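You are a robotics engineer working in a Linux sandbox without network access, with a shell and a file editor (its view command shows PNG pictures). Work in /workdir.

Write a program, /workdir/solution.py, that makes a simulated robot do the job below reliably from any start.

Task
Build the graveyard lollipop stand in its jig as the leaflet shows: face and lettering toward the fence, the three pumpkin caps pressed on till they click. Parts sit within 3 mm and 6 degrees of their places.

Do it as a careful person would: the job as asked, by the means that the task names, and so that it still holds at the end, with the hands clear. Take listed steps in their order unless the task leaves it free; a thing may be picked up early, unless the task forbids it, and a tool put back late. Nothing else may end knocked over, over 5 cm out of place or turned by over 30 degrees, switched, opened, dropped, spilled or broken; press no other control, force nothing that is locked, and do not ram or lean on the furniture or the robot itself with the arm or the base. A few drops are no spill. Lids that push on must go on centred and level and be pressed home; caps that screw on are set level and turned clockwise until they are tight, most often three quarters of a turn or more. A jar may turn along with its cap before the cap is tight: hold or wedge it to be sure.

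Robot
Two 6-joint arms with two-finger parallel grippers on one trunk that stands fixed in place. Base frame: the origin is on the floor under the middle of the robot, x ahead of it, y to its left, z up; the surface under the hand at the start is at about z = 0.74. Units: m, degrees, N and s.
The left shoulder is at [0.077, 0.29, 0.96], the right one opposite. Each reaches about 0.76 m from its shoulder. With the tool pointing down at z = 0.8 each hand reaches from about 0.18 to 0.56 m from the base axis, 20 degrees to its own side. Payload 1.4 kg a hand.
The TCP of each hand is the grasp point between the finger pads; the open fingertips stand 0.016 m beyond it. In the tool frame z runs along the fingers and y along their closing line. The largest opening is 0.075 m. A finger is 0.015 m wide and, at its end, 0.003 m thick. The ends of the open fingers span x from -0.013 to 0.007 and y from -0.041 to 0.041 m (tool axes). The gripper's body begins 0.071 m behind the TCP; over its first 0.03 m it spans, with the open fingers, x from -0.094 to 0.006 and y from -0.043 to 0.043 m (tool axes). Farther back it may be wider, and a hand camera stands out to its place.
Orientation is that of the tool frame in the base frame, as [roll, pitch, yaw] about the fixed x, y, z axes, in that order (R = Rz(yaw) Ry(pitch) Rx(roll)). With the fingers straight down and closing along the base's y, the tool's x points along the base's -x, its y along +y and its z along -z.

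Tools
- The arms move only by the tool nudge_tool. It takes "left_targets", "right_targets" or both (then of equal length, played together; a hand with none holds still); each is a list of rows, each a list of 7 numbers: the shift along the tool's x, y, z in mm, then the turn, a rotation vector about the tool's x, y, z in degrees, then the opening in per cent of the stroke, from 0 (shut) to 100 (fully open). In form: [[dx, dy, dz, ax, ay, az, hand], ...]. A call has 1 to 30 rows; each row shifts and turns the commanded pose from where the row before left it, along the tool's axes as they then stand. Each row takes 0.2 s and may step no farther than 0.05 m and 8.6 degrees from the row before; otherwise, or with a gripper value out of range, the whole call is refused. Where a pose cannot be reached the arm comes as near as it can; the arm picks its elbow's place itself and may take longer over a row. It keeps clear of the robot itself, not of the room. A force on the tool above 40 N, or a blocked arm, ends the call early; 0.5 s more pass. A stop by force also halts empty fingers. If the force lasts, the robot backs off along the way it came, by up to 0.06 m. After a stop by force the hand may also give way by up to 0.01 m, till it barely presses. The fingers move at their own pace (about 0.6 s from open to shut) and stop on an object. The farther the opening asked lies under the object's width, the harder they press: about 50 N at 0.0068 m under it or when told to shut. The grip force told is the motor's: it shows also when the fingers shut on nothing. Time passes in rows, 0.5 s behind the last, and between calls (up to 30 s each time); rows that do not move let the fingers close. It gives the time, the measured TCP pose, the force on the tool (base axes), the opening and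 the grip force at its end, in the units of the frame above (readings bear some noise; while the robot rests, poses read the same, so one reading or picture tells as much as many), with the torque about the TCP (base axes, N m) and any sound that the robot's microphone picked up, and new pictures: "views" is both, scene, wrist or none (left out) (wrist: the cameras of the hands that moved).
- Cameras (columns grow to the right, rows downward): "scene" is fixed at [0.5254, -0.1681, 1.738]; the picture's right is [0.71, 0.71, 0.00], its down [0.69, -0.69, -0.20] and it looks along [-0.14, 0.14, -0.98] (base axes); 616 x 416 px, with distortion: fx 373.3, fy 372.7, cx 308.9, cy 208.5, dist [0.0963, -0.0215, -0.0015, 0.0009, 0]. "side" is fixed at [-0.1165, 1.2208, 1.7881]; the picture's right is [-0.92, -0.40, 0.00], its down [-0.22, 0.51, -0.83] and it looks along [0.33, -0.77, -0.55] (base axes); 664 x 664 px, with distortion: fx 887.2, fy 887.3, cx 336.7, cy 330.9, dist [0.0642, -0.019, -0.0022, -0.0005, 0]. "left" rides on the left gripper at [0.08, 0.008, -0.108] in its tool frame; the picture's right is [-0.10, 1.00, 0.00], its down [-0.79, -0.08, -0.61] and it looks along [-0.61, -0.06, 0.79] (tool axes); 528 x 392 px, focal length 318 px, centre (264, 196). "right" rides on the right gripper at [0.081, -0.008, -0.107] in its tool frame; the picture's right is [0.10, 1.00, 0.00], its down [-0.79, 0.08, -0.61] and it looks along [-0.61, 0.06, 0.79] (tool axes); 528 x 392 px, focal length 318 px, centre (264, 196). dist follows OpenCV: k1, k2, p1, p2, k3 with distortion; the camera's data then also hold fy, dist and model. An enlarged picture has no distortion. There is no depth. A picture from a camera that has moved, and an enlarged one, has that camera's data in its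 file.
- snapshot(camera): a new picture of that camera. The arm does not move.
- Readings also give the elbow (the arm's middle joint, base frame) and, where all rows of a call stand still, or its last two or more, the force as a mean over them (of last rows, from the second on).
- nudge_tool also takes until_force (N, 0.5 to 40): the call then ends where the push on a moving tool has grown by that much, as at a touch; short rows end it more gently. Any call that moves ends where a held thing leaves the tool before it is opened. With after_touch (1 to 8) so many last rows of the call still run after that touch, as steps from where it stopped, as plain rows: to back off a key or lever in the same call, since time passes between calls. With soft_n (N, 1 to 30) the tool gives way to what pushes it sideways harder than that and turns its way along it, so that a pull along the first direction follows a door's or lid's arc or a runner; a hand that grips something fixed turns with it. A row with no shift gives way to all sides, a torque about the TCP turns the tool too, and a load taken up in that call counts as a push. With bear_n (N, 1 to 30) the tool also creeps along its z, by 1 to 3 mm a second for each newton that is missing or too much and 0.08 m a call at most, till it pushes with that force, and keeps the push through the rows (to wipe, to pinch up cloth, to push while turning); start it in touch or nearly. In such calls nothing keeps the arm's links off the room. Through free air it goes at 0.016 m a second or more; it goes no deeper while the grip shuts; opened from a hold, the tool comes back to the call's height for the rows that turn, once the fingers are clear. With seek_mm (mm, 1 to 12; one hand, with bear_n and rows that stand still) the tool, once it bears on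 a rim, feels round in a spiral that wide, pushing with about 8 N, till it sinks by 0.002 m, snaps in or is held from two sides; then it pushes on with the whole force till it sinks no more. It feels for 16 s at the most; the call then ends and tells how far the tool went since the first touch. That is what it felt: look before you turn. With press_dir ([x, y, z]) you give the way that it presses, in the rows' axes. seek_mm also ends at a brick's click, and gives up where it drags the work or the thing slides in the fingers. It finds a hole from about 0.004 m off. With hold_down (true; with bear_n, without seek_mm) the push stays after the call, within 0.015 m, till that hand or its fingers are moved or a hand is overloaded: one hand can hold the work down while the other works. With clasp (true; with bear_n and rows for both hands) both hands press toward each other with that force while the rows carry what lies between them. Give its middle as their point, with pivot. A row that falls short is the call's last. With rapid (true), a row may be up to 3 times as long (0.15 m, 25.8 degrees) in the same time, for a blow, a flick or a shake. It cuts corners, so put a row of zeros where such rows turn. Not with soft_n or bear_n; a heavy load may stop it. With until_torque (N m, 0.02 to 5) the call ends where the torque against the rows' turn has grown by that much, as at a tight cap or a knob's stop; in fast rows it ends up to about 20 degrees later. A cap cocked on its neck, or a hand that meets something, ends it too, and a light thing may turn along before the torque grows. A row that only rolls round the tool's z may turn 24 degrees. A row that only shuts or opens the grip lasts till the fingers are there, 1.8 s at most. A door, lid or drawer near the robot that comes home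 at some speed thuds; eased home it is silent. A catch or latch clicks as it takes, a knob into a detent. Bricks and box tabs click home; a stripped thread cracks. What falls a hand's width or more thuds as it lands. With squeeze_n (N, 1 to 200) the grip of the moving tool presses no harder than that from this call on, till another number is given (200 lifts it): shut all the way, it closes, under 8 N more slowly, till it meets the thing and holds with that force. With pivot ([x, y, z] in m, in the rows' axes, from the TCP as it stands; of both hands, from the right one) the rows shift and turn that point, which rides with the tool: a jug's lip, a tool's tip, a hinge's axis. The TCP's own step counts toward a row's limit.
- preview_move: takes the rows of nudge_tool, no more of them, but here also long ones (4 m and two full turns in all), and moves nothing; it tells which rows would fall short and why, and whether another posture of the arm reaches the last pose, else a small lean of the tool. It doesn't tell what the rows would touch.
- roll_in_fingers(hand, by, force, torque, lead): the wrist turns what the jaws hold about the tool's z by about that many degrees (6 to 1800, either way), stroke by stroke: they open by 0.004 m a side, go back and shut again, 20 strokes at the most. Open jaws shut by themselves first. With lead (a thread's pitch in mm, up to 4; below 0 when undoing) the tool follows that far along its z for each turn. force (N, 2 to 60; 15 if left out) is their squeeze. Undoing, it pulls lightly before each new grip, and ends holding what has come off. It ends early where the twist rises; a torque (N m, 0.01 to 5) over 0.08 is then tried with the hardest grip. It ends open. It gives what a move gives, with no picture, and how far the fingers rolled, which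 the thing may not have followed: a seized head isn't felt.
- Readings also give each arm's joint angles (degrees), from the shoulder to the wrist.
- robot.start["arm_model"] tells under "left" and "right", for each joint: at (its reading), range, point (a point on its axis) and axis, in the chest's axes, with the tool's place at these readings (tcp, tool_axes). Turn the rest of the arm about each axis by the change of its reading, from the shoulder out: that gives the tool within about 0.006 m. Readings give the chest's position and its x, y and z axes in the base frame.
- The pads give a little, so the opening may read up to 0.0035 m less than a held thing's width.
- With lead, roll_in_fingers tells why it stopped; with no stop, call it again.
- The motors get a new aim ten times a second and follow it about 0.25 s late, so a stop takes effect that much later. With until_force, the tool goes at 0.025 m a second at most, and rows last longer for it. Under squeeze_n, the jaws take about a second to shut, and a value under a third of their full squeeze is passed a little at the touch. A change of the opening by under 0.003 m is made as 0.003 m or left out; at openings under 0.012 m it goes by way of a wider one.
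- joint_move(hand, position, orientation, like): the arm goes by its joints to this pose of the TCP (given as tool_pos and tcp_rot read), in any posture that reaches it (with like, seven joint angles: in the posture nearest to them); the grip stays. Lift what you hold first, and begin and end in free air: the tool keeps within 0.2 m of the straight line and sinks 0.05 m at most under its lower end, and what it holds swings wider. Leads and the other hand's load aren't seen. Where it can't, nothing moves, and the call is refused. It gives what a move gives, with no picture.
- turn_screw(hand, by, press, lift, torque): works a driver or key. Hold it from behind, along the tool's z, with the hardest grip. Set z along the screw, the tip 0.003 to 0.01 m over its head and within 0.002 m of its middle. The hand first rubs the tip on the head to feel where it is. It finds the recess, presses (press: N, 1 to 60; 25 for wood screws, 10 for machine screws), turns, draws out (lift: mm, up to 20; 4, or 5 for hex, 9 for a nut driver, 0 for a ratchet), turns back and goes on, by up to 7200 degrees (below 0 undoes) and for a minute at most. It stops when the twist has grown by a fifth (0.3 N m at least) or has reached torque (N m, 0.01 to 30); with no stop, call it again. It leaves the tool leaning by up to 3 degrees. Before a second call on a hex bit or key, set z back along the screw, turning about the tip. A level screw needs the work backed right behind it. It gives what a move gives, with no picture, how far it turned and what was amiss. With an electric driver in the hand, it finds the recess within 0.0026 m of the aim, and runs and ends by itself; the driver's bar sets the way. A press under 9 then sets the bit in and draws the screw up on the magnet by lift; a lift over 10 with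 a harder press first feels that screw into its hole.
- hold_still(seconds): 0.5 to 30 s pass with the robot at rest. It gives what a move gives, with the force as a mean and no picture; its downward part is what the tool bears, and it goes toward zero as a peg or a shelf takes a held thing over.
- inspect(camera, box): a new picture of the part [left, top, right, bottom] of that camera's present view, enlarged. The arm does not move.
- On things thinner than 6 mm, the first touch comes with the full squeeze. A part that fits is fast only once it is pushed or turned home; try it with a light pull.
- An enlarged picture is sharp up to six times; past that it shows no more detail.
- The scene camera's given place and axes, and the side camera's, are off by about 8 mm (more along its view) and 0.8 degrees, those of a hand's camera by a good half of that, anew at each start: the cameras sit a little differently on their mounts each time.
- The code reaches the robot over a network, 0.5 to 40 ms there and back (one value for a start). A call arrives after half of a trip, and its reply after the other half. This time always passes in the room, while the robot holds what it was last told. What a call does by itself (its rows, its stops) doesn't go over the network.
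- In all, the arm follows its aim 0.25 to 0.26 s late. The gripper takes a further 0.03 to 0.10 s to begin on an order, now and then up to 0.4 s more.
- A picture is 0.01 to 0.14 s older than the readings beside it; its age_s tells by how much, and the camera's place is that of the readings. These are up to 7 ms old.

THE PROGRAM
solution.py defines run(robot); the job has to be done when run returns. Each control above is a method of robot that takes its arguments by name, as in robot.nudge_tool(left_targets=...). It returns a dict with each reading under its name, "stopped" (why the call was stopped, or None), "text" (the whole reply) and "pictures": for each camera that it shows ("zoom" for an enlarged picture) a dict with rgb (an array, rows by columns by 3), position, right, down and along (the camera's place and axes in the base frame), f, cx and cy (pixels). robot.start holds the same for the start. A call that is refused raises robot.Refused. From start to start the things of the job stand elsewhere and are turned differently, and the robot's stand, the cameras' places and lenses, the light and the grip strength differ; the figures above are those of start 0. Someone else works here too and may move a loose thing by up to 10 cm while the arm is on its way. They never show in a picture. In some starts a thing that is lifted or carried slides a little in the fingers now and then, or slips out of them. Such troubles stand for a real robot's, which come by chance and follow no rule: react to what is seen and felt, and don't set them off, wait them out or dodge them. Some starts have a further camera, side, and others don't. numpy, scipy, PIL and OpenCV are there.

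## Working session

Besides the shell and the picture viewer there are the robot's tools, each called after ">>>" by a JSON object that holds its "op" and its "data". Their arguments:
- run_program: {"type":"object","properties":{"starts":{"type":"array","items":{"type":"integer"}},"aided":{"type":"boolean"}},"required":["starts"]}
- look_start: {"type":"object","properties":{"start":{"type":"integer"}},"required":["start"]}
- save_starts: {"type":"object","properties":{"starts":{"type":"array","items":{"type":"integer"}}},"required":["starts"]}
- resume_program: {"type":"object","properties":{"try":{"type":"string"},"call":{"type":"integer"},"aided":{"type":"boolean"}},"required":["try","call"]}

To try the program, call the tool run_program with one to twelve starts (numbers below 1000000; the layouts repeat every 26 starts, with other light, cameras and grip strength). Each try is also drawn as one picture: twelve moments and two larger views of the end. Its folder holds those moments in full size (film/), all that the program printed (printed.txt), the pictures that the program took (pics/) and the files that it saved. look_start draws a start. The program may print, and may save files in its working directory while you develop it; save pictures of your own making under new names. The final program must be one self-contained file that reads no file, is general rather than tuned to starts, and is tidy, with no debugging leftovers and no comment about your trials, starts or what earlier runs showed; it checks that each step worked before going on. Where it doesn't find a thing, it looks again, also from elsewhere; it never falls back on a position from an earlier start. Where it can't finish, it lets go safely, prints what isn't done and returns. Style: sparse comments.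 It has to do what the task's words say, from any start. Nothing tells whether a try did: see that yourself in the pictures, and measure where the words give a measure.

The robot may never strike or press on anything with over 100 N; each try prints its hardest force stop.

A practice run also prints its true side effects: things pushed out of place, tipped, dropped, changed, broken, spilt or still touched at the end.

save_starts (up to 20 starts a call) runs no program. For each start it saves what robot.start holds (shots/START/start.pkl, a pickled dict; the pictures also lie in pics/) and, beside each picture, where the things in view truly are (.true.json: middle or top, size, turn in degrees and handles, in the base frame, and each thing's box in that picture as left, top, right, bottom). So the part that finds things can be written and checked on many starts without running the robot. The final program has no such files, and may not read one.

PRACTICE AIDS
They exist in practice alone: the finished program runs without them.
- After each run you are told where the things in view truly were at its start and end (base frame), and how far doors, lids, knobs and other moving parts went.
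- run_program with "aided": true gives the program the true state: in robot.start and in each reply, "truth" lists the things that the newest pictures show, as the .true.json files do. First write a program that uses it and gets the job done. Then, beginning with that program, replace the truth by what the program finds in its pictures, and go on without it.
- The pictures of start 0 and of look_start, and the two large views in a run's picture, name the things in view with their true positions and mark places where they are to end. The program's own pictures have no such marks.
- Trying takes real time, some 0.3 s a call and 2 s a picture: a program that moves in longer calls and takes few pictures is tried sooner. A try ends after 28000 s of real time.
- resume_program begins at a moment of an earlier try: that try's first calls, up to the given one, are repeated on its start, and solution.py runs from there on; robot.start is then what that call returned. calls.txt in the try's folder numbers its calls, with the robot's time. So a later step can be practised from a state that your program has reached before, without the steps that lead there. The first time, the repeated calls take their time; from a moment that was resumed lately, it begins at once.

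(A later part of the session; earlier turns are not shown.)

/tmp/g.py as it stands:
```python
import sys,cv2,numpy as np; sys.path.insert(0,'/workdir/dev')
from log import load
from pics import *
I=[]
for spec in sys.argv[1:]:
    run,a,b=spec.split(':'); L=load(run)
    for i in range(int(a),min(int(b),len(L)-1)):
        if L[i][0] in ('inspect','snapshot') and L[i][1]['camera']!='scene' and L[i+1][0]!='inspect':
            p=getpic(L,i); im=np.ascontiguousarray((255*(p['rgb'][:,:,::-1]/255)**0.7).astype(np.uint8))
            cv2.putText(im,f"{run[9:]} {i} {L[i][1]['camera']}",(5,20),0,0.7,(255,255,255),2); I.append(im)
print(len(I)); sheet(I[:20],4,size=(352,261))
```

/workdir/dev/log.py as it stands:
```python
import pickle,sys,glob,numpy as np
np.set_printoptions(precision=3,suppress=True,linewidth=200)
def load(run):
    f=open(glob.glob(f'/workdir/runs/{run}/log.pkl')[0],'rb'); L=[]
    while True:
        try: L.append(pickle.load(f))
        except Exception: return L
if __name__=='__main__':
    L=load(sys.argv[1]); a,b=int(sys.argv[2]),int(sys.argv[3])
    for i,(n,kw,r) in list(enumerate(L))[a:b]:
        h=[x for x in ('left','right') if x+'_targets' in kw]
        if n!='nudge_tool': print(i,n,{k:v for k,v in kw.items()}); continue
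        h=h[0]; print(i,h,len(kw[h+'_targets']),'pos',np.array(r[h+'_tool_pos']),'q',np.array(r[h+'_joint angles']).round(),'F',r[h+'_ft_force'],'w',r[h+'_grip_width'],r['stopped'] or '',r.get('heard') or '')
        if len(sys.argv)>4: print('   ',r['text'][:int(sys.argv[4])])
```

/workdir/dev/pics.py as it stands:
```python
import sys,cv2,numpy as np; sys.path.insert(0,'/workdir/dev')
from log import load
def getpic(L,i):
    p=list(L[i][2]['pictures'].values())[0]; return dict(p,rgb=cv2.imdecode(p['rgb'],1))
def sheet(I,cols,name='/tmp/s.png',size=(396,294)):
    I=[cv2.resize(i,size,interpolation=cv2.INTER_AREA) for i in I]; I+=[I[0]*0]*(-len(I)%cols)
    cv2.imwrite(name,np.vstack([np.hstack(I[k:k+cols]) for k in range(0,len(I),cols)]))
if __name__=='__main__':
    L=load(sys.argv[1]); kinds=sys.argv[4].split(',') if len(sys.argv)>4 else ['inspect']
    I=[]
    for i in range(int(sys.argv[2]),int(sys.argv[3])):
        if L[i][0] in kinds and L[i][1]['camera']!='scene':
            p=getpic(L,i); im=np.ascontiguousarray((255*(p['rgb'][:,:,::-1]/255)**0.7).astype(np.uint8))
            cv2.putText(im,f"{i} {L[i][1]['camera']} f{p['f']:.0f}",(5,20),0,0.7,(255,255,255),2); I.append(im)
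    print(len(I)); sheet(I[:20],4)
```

View /tmp/s.png

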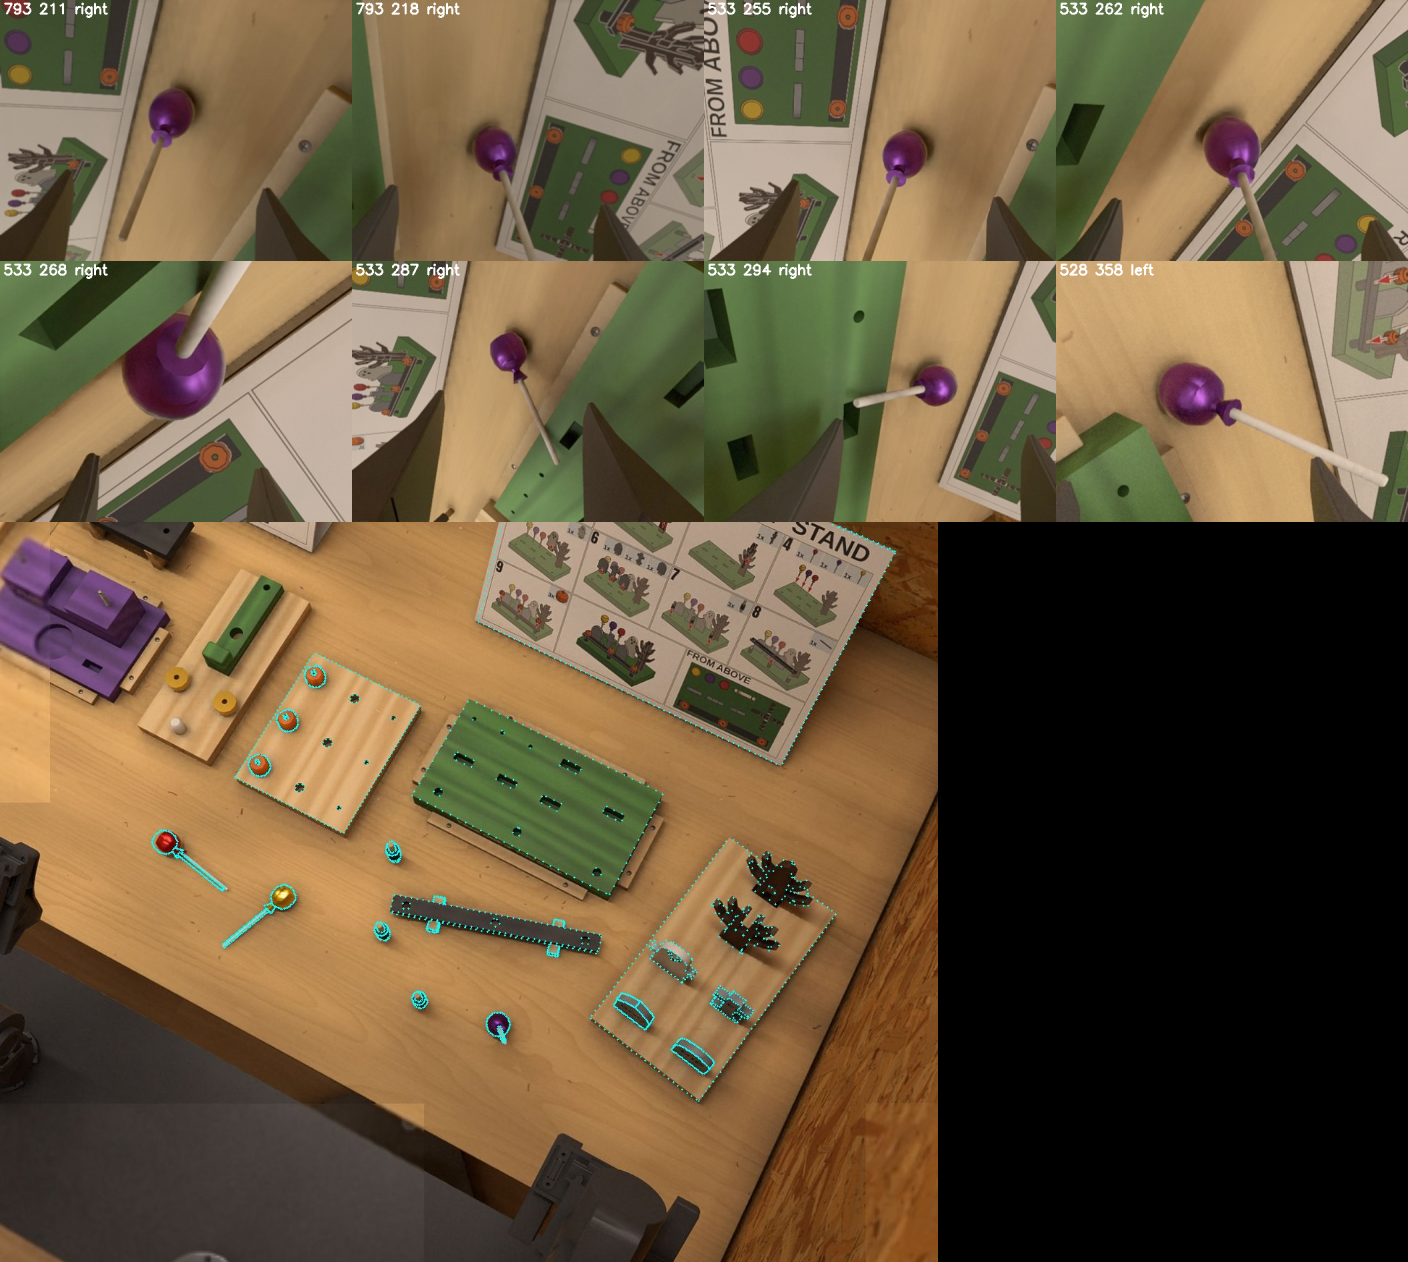

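```bash
cd /workdir && python3 /tmp/g.py 055_start788:291:325 055_start788:348:380 055_start788:403:450 055_start788:474:515; sed -n '/\[290\]/,/\[537\]/p' runs/055_start788/trace.txt | grep -A6 " pick " | cut -c1-120
```

```text
12
  [290] pick left purple w4 play 14 tilt 44 at [-6.  2. 52.]
      fit 51 purple sup 0.96 n 363 z [ 0.1 -0.5  0.   0.1 -0.2  0.1] sd 2.67
      fit 52 purple sup 0.96 n 1253 z [ 0.   0.1  0.  -0.1  0.1 -0.2] sd 1.16
      fit 53 purple sup 0.28 n 326 z [ 1.2 -1.3  1.7 -0.1  0.1 -0. ] sd 1.86
    shut [-0.4 -0.  -0.4] [-0.3 -1.4 -0.6 -0.   0.  -0.1] F [-2.5  1.4  0.8] w 0.0 
  [317] let_go left w 0.0 F [-2.5  1.4  0.8]
no proper hold of the purple
--
  [347] pick left purple w4 play 10 tilt 49 at [-5.  4. 46.]
      fit 60 purple sup 0.88 n 277 z [ 0.4 -0.1 -0.1 -0.1  0.2 -0.3] sd 2.74
      fit 61 purple sup 0.94 n 1165 z [-0.3 -0.1  0.  -0.  -0.3  0.3] sd 1.02
      fit 62 purple sup 0.72 n 115 z [ 0.2 -0.3  0.  -0.8  0.9  0.3] sd 1.72
      fit 63 purple sup 0.71 n 212 z [ 0.4 -0.2  1.2 -0.1  0.1  0.1] sd 1.68
out of reach
  [377] recover 
--
  [402] pick left purple w4 play 13 tilt 52 at [-5.  1. 53.]
      fit 70 purple sup 0.93 n 377 z [-0.1 -0.1  0.1  0.2 -0.1  0.2] sd 2.65
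      fit 71 purple sup 0.95 n 1314 z [ 0.   0.1  0.  -0.1  0.  -0.1] sd 1.20
      fit 72 purple sup 0.81 n 290 z [ 0.9 -1.   0.8 -1.5  1.6  0.9] sd 1.79
      fit 73 purple sup 0.64 n 420 z [ 0.8 -0.5  1.6 -0.2  0.2  0.2] sd 1.68
    shut [-0.3 -0.  -2.9] [ 0.2 -0.8 -1.8  0.2 -0.2  0. ] F [ 0.8 -1.  -0.8] w 0.0 
  [440] let_go left w 0.0 F [ 0.8 -1.  -0.8]
--
  [473] pick left purple w26 play 16 tilt 62 at [-5.  1. 92.]
      fit 80 purple sup 0.90 n 460 z [-0.1  0.   0.1 -0.2  0.  -0.3] sd 1.71
      fit 81 purple sup 0.91 n 1278 z [-0.   0.1  0.  -0.   0.1  0.1] sd 1.02
      fit 82 purple sup 0.89 n 347 z [-0.  -0.2 -0.  -0.6  0.  -0. ] sd 1.35
      fit 83 purple sup 0.90 n 377 z [ 0.3  0.2 -0.4  0.4  0.1 -0.2] sd 1.30
      fit 84 purple sup 0.91 n 372 z [ 0.2 -0.   0.9  0.   0.1 -0.1] sd 1.32
    shut [-2.6  0.  -1.2] [-3.4  1.4 -1.  -0.4 -0.4  0.3] F [-0.7  0.5 -0.8] w 23.7 
```

View /tmp/s.png

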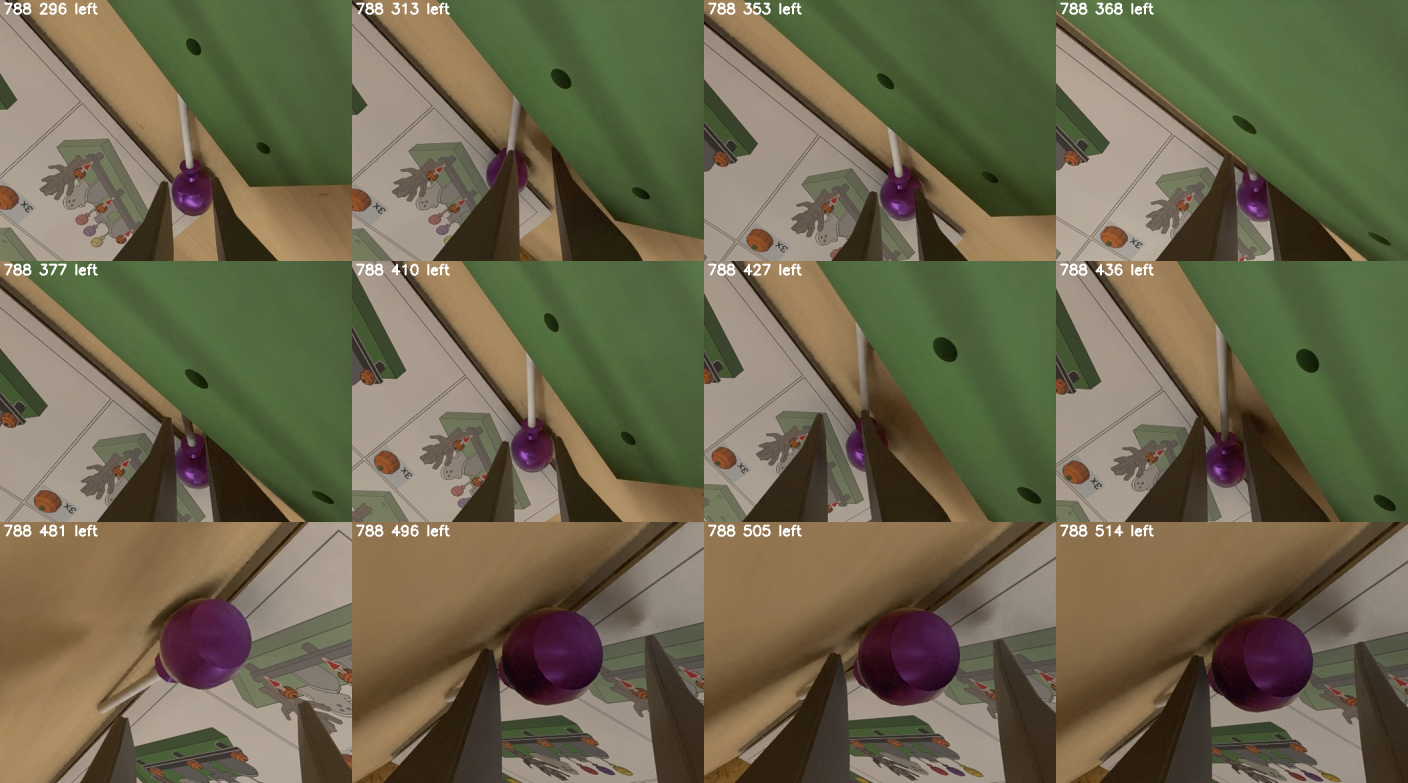

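```bash
cd /workdir && wc -l src/* && cat src/65_survey.py src/62_fallen.py
```

```text
   256 src/10_geom.py
   160 src/20_shapes.py
   313 src/30_vision.py
   114 src/40_room.py
   470 src/50_rig.py
    69 src/55_calibrate.py
    47 src/60_bench.py
    87 src/62_fallen.py
   251 src/65_survey.py
   387 src/70_plan.py
   447 src/80_job.py
   381 src/90_run.py
  2982 total
# ------------------------------------------------------------------ survey

UPRIGHT, ON_BACK, ON_FRONT = np.eye(4), ry(90), ry(-90)

# Per kind: its most telling material, how high that sits on it (mm), and the ways in which it comes to rest.
LOOKS = {
    'pegged': ('bark', 35, [UPRIGHT, ON_BACK]), 'forked': ('bark', 90, [UPRIGHT, ON_BACK]),
    'ghost': ('white', 40, [UPRIGHT, ON_BACK, ON_FRONT]), 'cross': ('stone', 49, [UPRIGHT, ON_BACK]),
    'round': ('stone', 30, [UPRIGHT, ON_BACK]), 'pointed': ('stone', 30, [UPRIGHT, ON_BACK]),
    'post': ('black', 11, [UPRIGHT, ON_BACK]), 'rail': ('black', 4.5, [UPRIGHT, ON_BACK]),
    'cap': ('orange', 9, [UPRIGHT, ON_BACK, ry(145)]), 'leaflet': ('paper', 20, [ry(28.7)]),
    'rack': ('pine', 0, [UPRIGHT]), 'tray': ('pine', 0, [UPRIGHT]),
    **{colour: (colour, 90, [ry(83)]) for colour in STICK_HOLES},
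}


def mosaic(robot, wide, X, zoom=3):
    """One sharp picture, pieced together from enlargements, of the part of the scene view that shows the points X."""
    uv = wide.project(X)
    uv = uv[wide.shows(uv, 0)]
    low, high = np.floor(uv.min(0)), np.ceil(uv.max(0))
    size = tuple(int(v) for v in zoom * (high - low))
    f, centre = zoom * wide.f, zoom * (wide.centre - low)

    def paste(picture, canvas):
        k = f / picture['f']
        corner = centre - 0.5 - k * (np.array([picture['cx'], picture['cy']]) - 0.5)
        return cv2.warpAffine(picture['rgb'], np.c_[k * np.eye(2), corner], size, canvas, cv2.INTER_LINEAR,
                              cv2.BORDER_TRANSPARENT)

    canvas = paste(wide.picture, np.zeros((*size[::-1], 3), np.uint8))
    tile = wide.size / zoom
    rows = np.floor((uv[:, 1] - low[1]) / (tile[1] - 6))
    for row in np.unique(rows):
        u = uv[rows == row, 0]
        for left in np.arange(u.min(), u.max() + 1, tile[0] - 6):
            corner = np.clip((left - 3, low[1] + row * (tile[1] - 6) - 3), 0, wide.size - tile)
            box = [int(v) for v in (*corner, *(corner + tile))]
            canvas = paste(robot.inspect(camera='scene', box=box)['pictures']['zoom'], canvas)
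    return View({'rgb': canvas, 'f': f, 'cx': centre[0], 'cy': centre[1]}, wide.eye)


def anchor(kind):
    return np.array([0, 0, LOOKS[kind][1] * MM])


def rested(kind, turn):
    """The pose, so turned, in which a thing stands on the level zero with its anchor over the origin."""
    pose = turn @ frame(None, -anchor(kind))
    return shift(z=-apply(pose, np.vstack(SHAPES[kind].corners))[:, 2].min()) @ pose


def ground_level(X, supports, inset=0.0):
    """Height of the bench, or of the flat-topped things on it, under the points."""
    level = np.full(X.shape[:-1], TABLE_Z)
    for thing in supports:
        over = (np.abs(apply(inv(thing.pose), X)[..., :2]) < thing.shape.high[:2] - inset).all(-1)
        level[over] = np.maximum(level[over], thing.pose[2, 3])
    return level


def draped(kind, pose, supports):
    """A lying pose, tilted onto whatever it would cut through."""
    a, b = grid(np.arange(-40, 41, 4), np.arange(-40, 41, 4))
    about = frame(None, apply(pose, anchor(kind)))
    poses = about @ rx(a) @ ry(b) @ inv(about) @ pose
    X = apply(poses, SKINS[kind][::2])
    lift = (ground_level(X, supports, 0.002) - X[..., 2]).max(1)
    if pose[2, 2] > 0.7 or lift[len(a) // 2] < 0.003:
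        return pose
    k = (lift + 0.1 * MM * np.hypot(a, b)).argmin()
    return shift(z=lift[k]) @ poses[k]


def likely_poses(thing, view, spots, blockers, turns, yaws=None, count=6):
    """The best few resting poses for a thing, by a sweep over the spots (points on what it may lie on)."""
    kind, shape, material = thing.kind, thing.shape, LOOKS[thing.kind][0]
    size = norm(np.vstack(shape.corners) - anchor(kind), axis=1).max()
    origin, found = view.eye.pose[:3, 3], []
    view.colours.clear()
    for turn in turns:
        rest = rested(kind, turn)
        X = spots + apply(rest, anchor(kind))
        uv = view.project(X)
        ij = np.clip(uv, 0, view.size - 1).astype(int)
        fitting = view.colour(material, 2)[ij[:, 1], ij[:, 0]] * view.shows(uv)
        keep = np.argsort(-fitting)[:6000]
        keep = keep[fitting[keep] > (0.25 if material != 'pine' else -1)]
        keep = keep[~hidden(origin, X[keep], [*blockers, *view.eye.blockers])]
        cells = np.floor(spots[keep, :2] / 0.16) @ (1, 100)
        period = 360 / len(PINCHES[kind][1]) if kind in PINCHES and turn is UPRIGHT else 360
        for cell in np.unique(cells):
            at = spots[keep[cells == cell]]
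            middle = at[norm(at - at.mean(0), axis=1).argmin()]
            blur = (3 if size < 0.04 else 6) * max(1, round(view.f * MM / norm(middle - origin)))
            for yaw in np.arange(0, period, max(5, 0.008 / size / DEG)) if yaws is None else yaws:
                outline = Outline(shape, frame(None, middle) @ rz(yaw) @ rest, view, (), 60, 300)
                if len(outline):
                    poses = frame(None, at) @ rz(yaw) @ rest
                    score = outline.score(poses, blur) / len(outline)
                    found += [(score[k], poses[k]) for k in np.argsort(-score)[:4]]
    best = []
    for _, pose in sorted(found, key=lambda entry: -entry[0])[:400]:
        corners = apply(pose, box_points(shape.low, shape.high))
        if all(norm(corners - other, axis=1).max() > 0.008 + size / 5 for _, other in best):
            best.append((pose, corners))
    return [pose for pose, _ in best[:count]]


def best_fit(thing, poses, views, blockers, mm=(3, 3, 1), degrees=(1.5, 1.5, 3)):
    """The fit, begun at one of the poses, that agrees best with the views; None if there is no fair one."""
    spot, material = anchor(thing.kind), LOOKS[thing.kind][0]
    fellows = [(shape, pose) for shape, pose in blockers if shape is thing.shape]

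    def distinct(fit):
        """Whether the fit is more than a known thing of that material over again."""
        X = apply(fit.pose, np.vstack([spot, facets(thing.kind)[0]]))
        within = (shape.distance(apply(inv(pose), X), shape.materials == material) < 1 * MM for shape, pose in blockers)
        in_line = (hidden(lens, lens + 1.5 * (X - lens), fellows) for lens in (view.eye.pose[:3, 3] for view in views))
        return not any(each[0] or each.mean() > 0.3 for each in within) and any(each.mean() < 0.5 for each in in_line)

    def fair(fit):
        return fit.support > 0.5 and fit.points > 20 and distinct(fit)

    def merit(fit):
        return fit.merit * (0.85 if thing.kind == 'cap' and not thing.handled and fit.pose[2, 2] < 0.9 else 1)

    guesses = [Guess(pose, mm, degrees, frame(None, apply(pose, spot))) for pose in poses]
    fits = [Fit(thing.shape, guess, views, blockers) for guess in guesses]
    return max(filter(fair, fits), key=merit, default=None)


class Survey:
    """Keeps track of the things on the bench with the scene camera."""

    AREAS = {'leaflet': ((0.06, 0.28), (-0.22, 0.22)), 'rack': ((-0.28, 0.14), (-0.38, -0.16)),
             'tray': ((-0.28, 0.18), (0.14, 0.36))}

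    def __init__(self, rig, parts, camera, balance):
        self.rig, self.parts, self.camera, self.balance = rig, parts, camera, balance
        self.holders = {kind: Thing(kind) for kind in self.AREAS}
        self.blocks = Thing('blocks')
        self.phantoms, self.latest = [], None
        for part in parts:
            part.racked = part.kind in RACK_PLACES
        rig.things += [*self.holders.values(), self.blocks, *parts]

    def view(self):
        """The whole bench, with the camera's pose tied to the base."""
        rig = self.rig
        picture = straightened(rig.robot.snapshot(camera='scene')['pictures']['scene'])
        eye = Eye(Guess(self.camera, (3, 3, 8), 0.6), self.balance, rig.hands())
        view = mosaic(rig.robot, View(picture, eye), self.spots(*BENCH, 0.02))
        if sight(eye, rig.base.shape, rig.base.pose, [view], rig.blockers(rig.base)):
            self.camera = eye.pose
        self.latest = view.raw, view.centre
        return view

    def supports(self):
        return [thing for thing in self.rig.loose() if thing.kind in ('base', 'rack', 'tray')]

    def spots(self, xs, ys, step, supports=()):
        """A grid, given in the base's frame, on the bench and the supports; it leaves out the other kit."""
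        x, y = grid(np.arange(*xs, step), np.arange(*ys, step))
        X = np.c_[x, y, 0 * x]
        X = apply(self.rig.base.pose, X[np.all([outside(X, *np.transpose(box) * MM) > 0 for box in OTHER_KIT], 0)])
        return np.c_[X[:, :2], ground_level(X, supports)]

    def confirm(self, thing, view):
        """Marks a thing as lost if the view shows that it has left its place."""
        if not thing.lost:
            guess = Guess(thing.pose, 1.5, 1.0, frame(None, apply(thing.pose, thing.shape.middle)))
            fit = Fit(thing.shape, guess, [view], self.rig.blockers(thing))
            moved = norm(apply(fit.pose, thing.shape.middle) - guess.about[:3, 3]) > 0.005
            thing.lost = fit.points > 20 and (fit.support < 0.4 or moved)

    def find_holder(self, holder, view):
        racked = [part for part in self.parts if part.racked and holder.kind == 'rack']
        solids = [(holder.shape, np.eye(4))] + [(part.shape, RACK_PLACES[part.kind]) for part in racked]
        pieces = [(material, apply(pose, corners) / MM) for shape, pose in solids
                  for material, corners in zip(shape.materials, shape.corners)]
        loaded = Thing(holder.kind, shape=Shape(pieces, floor=-1)) if racked else holder
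        blockers = self.rig.blockers(holder, *racked)
        poses = likely_poses(loaded, view, self.spots(*self.AREAS[holder.kind], 0.006), blockers, LOOKS[holder.kind][2],
                             np.arange(-36, 37, 3), 4)
        fit = best_fit(loaded, poses, [view], blockers, (3, 3, 0.5), (0.3, 0.3, 3))
        if fit:
            holder.put(fit.pose)
            for part in racked:
                part.put(fit.pose @ RACK_PLACES[part.kind])
        elif holder.pose is not None:
            holder.lost = False

    def find(self, part, view):
        """Searches a view for a part."""
        spots, turns = self.spots(*BENCH, 0.003, self.supports()), LOOKS[part.kind][2]
        blocked = part.kind == 'rail' and not part.handled
        if blocked:
            spots[:, 2] = TABLE_Z - self.blocks.shape.low[2]
        blockers = self.rig.blockers(self.blocks)
        poses = likely_poses(part, view, spots, blockers, turns[:1] if part.kind in ('cap', 'rail') else turns)
        poses = [draped(part.kind, pose, self.supports()) for pose in poses
                 if all(kind != part.kind or norm(apply(pose, anchor(kind)) - at) > 0.01 for kind, at in self.phantoms)]
        fit = best_fit(part, poses, [view], blockers)
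        self.trace(part, fit)  # dev
        if fit and fit.merit > 0.42:
            part.put(fit.pose)
            part.racked, part.evidence = False, None
            if blocked and self.blocks.lost:
                self.blocks.put(fit.pose)

    def solids(self, but):
        return [(part.shape, part.pose) for part in self.parts if not part.lost and part is not but]

    def find_fallen(self, part, view):
        """Searches for a part where the scene has changed since it was taken up."""
        picture, pose = part.past
        changed = np.maximum(changes(view, *picture), silhouettes(view, [(part.shape, pose)]))
        evidence = Evidence(part.kind, view, self.solids(part), changed)
        spots = self.spots(*BENCH, 0.004) + 0.025 * UP
        votes = np.maximum(evidence.votes[LOOKS[part.kind][0]], 0)
        blur = 0.4 * part.shape.radius * view.f / norm(view.eye.pose[:3, 3] - spots[0])
        columns, rows = np.clip(view.project(spots), 0, view.size - 1).astype(int).T
        votes = cv2.GaussianBlur(votes, (0, 0), blur)[rows, columns]
        for kind, at in self.phantoms:
            votes[(kind == part.kind) & (norm(spots - at, axis=1) < 0.05)] /= 2
        poses, score = tumbled_poses(part.kind, spots[votes.argmax()], [evidence], 1)
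        print('    fallen', part.kind, round(score, 2))  # dev
        if score > 0.06:
            part.put(poses[0])
            part.evidence = evidence

    def update(self, view, wanted):
        """Checks the holders and the wanted parts, and searches for those that are not where they were."""
        for thing in [*self.holders.values(), *wanted]:
            self.confirm(thing, view)
        racked = [part for part in wanted if part.racked]
        self.holders['rack'].lost |= bool(racked) and all(part.lost for part in racked)
        for holder in self.holders.values():
            if holder.lost:
                self.find_holder(holder, view)
                for part in racked:
                    self.confirm(part, view)
        for part in sorted(wanted, key=lambda part: -part.shape.radius):
            if part.lost and part.past:
                self.find_fallen(part, view)
            if part.lost:
                self.find(part, view)
        view.colours.clear()


# ------------------------------------------------------------ fallen parts

@functools.lru_cache(None)
def facets(kind, count=360):
    """Points spread evenly over a part's surface, with their normals and materials."""
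    shape = SHAPES[kind]
    hulls = [ConvexHull(corners) for corners in shape.corners]
    T = np.vstack([hull.points[hull.simplices] for hull in hulls])
    normals = np.vstack([hull.equations[:, :3] for hull in hulls])
    materials = np.repeat(shape.materials, [hull.nsimplex for hull in hulls])
    area = np.cumsum(norm(np.cross(T[:, 1] - T[:, 0], T[:, 2] - T[:, 0]), axis=1))
    k = np.searchsorted(area, (np.arange(count) + 0.5) / count * area[-1])
    X = (RNG.dirichlet((1, 1, 1), count)[..., None] * T[k]).sum(1)
    outer = shape.distance(X + 0.5 * MM * normals[k]) > 0
    return X[outer].astype(np.float32), normals[k][outer].astype(np.float32), materials[k][outer]


def silhouettes(view, solids):
    """Mask of the (shape, pose) solids in a view."""
    mask = np.zeros(view.size[::-1], np.float32)
    for shape, pose in solids:
        for corners in shape.corners:
            local = apply(inv(view.eye.pose) @ pose, corners)
            if local[:, 2].min() > 0.02:
                cv2.fillConvexPoly(mask, cv2.convexHull(view.pixels(local).astype(np.int32)), 1)
    return mask


def changes(view, raw, centre):
    """How surely each pixel of a view differs, by more than a shadow, from an earlier picture."""
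    before = cv2.warpAffine(raw, np.c_[np.eye(2), view.centre - centre], tuple(view.size),
                            borderMode=cv2.BORDER_REPLICATE)
    change = cv2.GaussianBlur(np.log((view.raw + 8.0) / (before + 8.0)), (0, 0), 1.0).astype(np.float32)
    return np.clip(np.hypot(change.std(2) / 0.05, change.mean(2) / 0.4) - 0.8, 0, 1)


class Evidence:
    """How far each pixel of a view speaks for or against a part; those that show other solids say nothing."""

    def __init__(self, kind, view, solids, changed=None):
        self.kind, self.view = kind, view
        free = 1 - silhouettes(view, [*solids, *view.eye.blockers])
        ground = np.max([view.colour(material) for material in ('bench', 'pine', 'green')], 0) + 0.05
        self.votes = {}
        for material in set(facets(kind)[2]):
            like = view.colour(material) / (view.colour(material) + ground)
            self.votes[material] = free * (like - 0.45 if changed is None else changed * (like + 0.15) - 0.45)

    def score(self, poses, blur):
        """The votes on the part's silhouette at each pose, blurred by so many metres."""
        view, (X, normals, materials) = self.view, facets(self.kind)
        poses = (inv(view.eye.pose) @ poses).astype(np.float32)
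        pixels = blur * view.f / np.median(poses[:, 2, 3])
        blurred = [(materials == material, cv2.GaussianBlur(votes, (0, 0), pixels))
                   for material, votes in self.votes.items()]
        scores = []
        for local in np.array_split(poses, len(poses) // 1000 + 1):
            uv = view.pixels(X @ local[:, :3, :3].transpose(0, 2, 1) + local[:, None, :3, 3])
            facing = np.maximum(-np.einsum('ni,nij->nj', unit(local[:, :3, 3]), local[:, :3, :3]) @ normals.T, 0)
            scores.append(sum((facing[:, of] * sample(votes, uv[:, of])).sum(1) for of, votes in blurred))
        return 4 * np.concatenate(scores) / len(X)


def tumbled_poses(kind, near, evidence, count=10):
    """The likeliest poses, however turned, of a part whose middle is near the point; and the best one's score."""
    radius, X = SHAPES[kind].radius, facets(kind)[0]
    size, middle = min(radius, 0.06), frame(None, X.mean(0))
    turns = Rotation.from_quat(RNG.standard_normal((16000, 4))).as_matrix()
    families = frame(turns, RNG.normal(near, (radius / 6, radius / 6, 0.02), (len(turns), 3)))[:, None] @ inv(middle)
    for spread, kept in zip(np.geomspace(0.2, 0.02, 12), np.geomspace(600, 150, 12).astype(int)):
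        poses = families.reshape(-1, 4, 4)
        lowest = (X[::3] @ poses[:, 2, :3].T).min(0) + poses[:, 2, 3] - TABLE_Z
        scores = (np.mean([each.score(poses, spread * size / 2) for each in evidence], 0)
                  - 20 * np.maximum(-lowest, 0) - np.maximum(lowest - 0.03, 0)).reshape(len(families), -1)
        best = np.argsort(-scores.max(1))[:kept]
        poses = families[best, scores[best].argmax(1)]
        steps = RNG.normal(0, spread, (kept * 16, 6)) * np.repeat((size / 2, 1.5), 3)
        steps[::16] = 0
        families = poses[:, None] @ middle @ motion(steps).reshape(kept, 16, 4, 4) @ inv(middle)
    found = []
    for pose in poses:
        if all(np.percentile(cKDTree(apply(pose, X)).query(apply(other, X))[0], 95) > 0.002 + size / 10
               or angle(pose[:3, 2], other[:3, 2]) > 40 for other in found):
            found.append(pose)
    return found[:count], scores.max()
```

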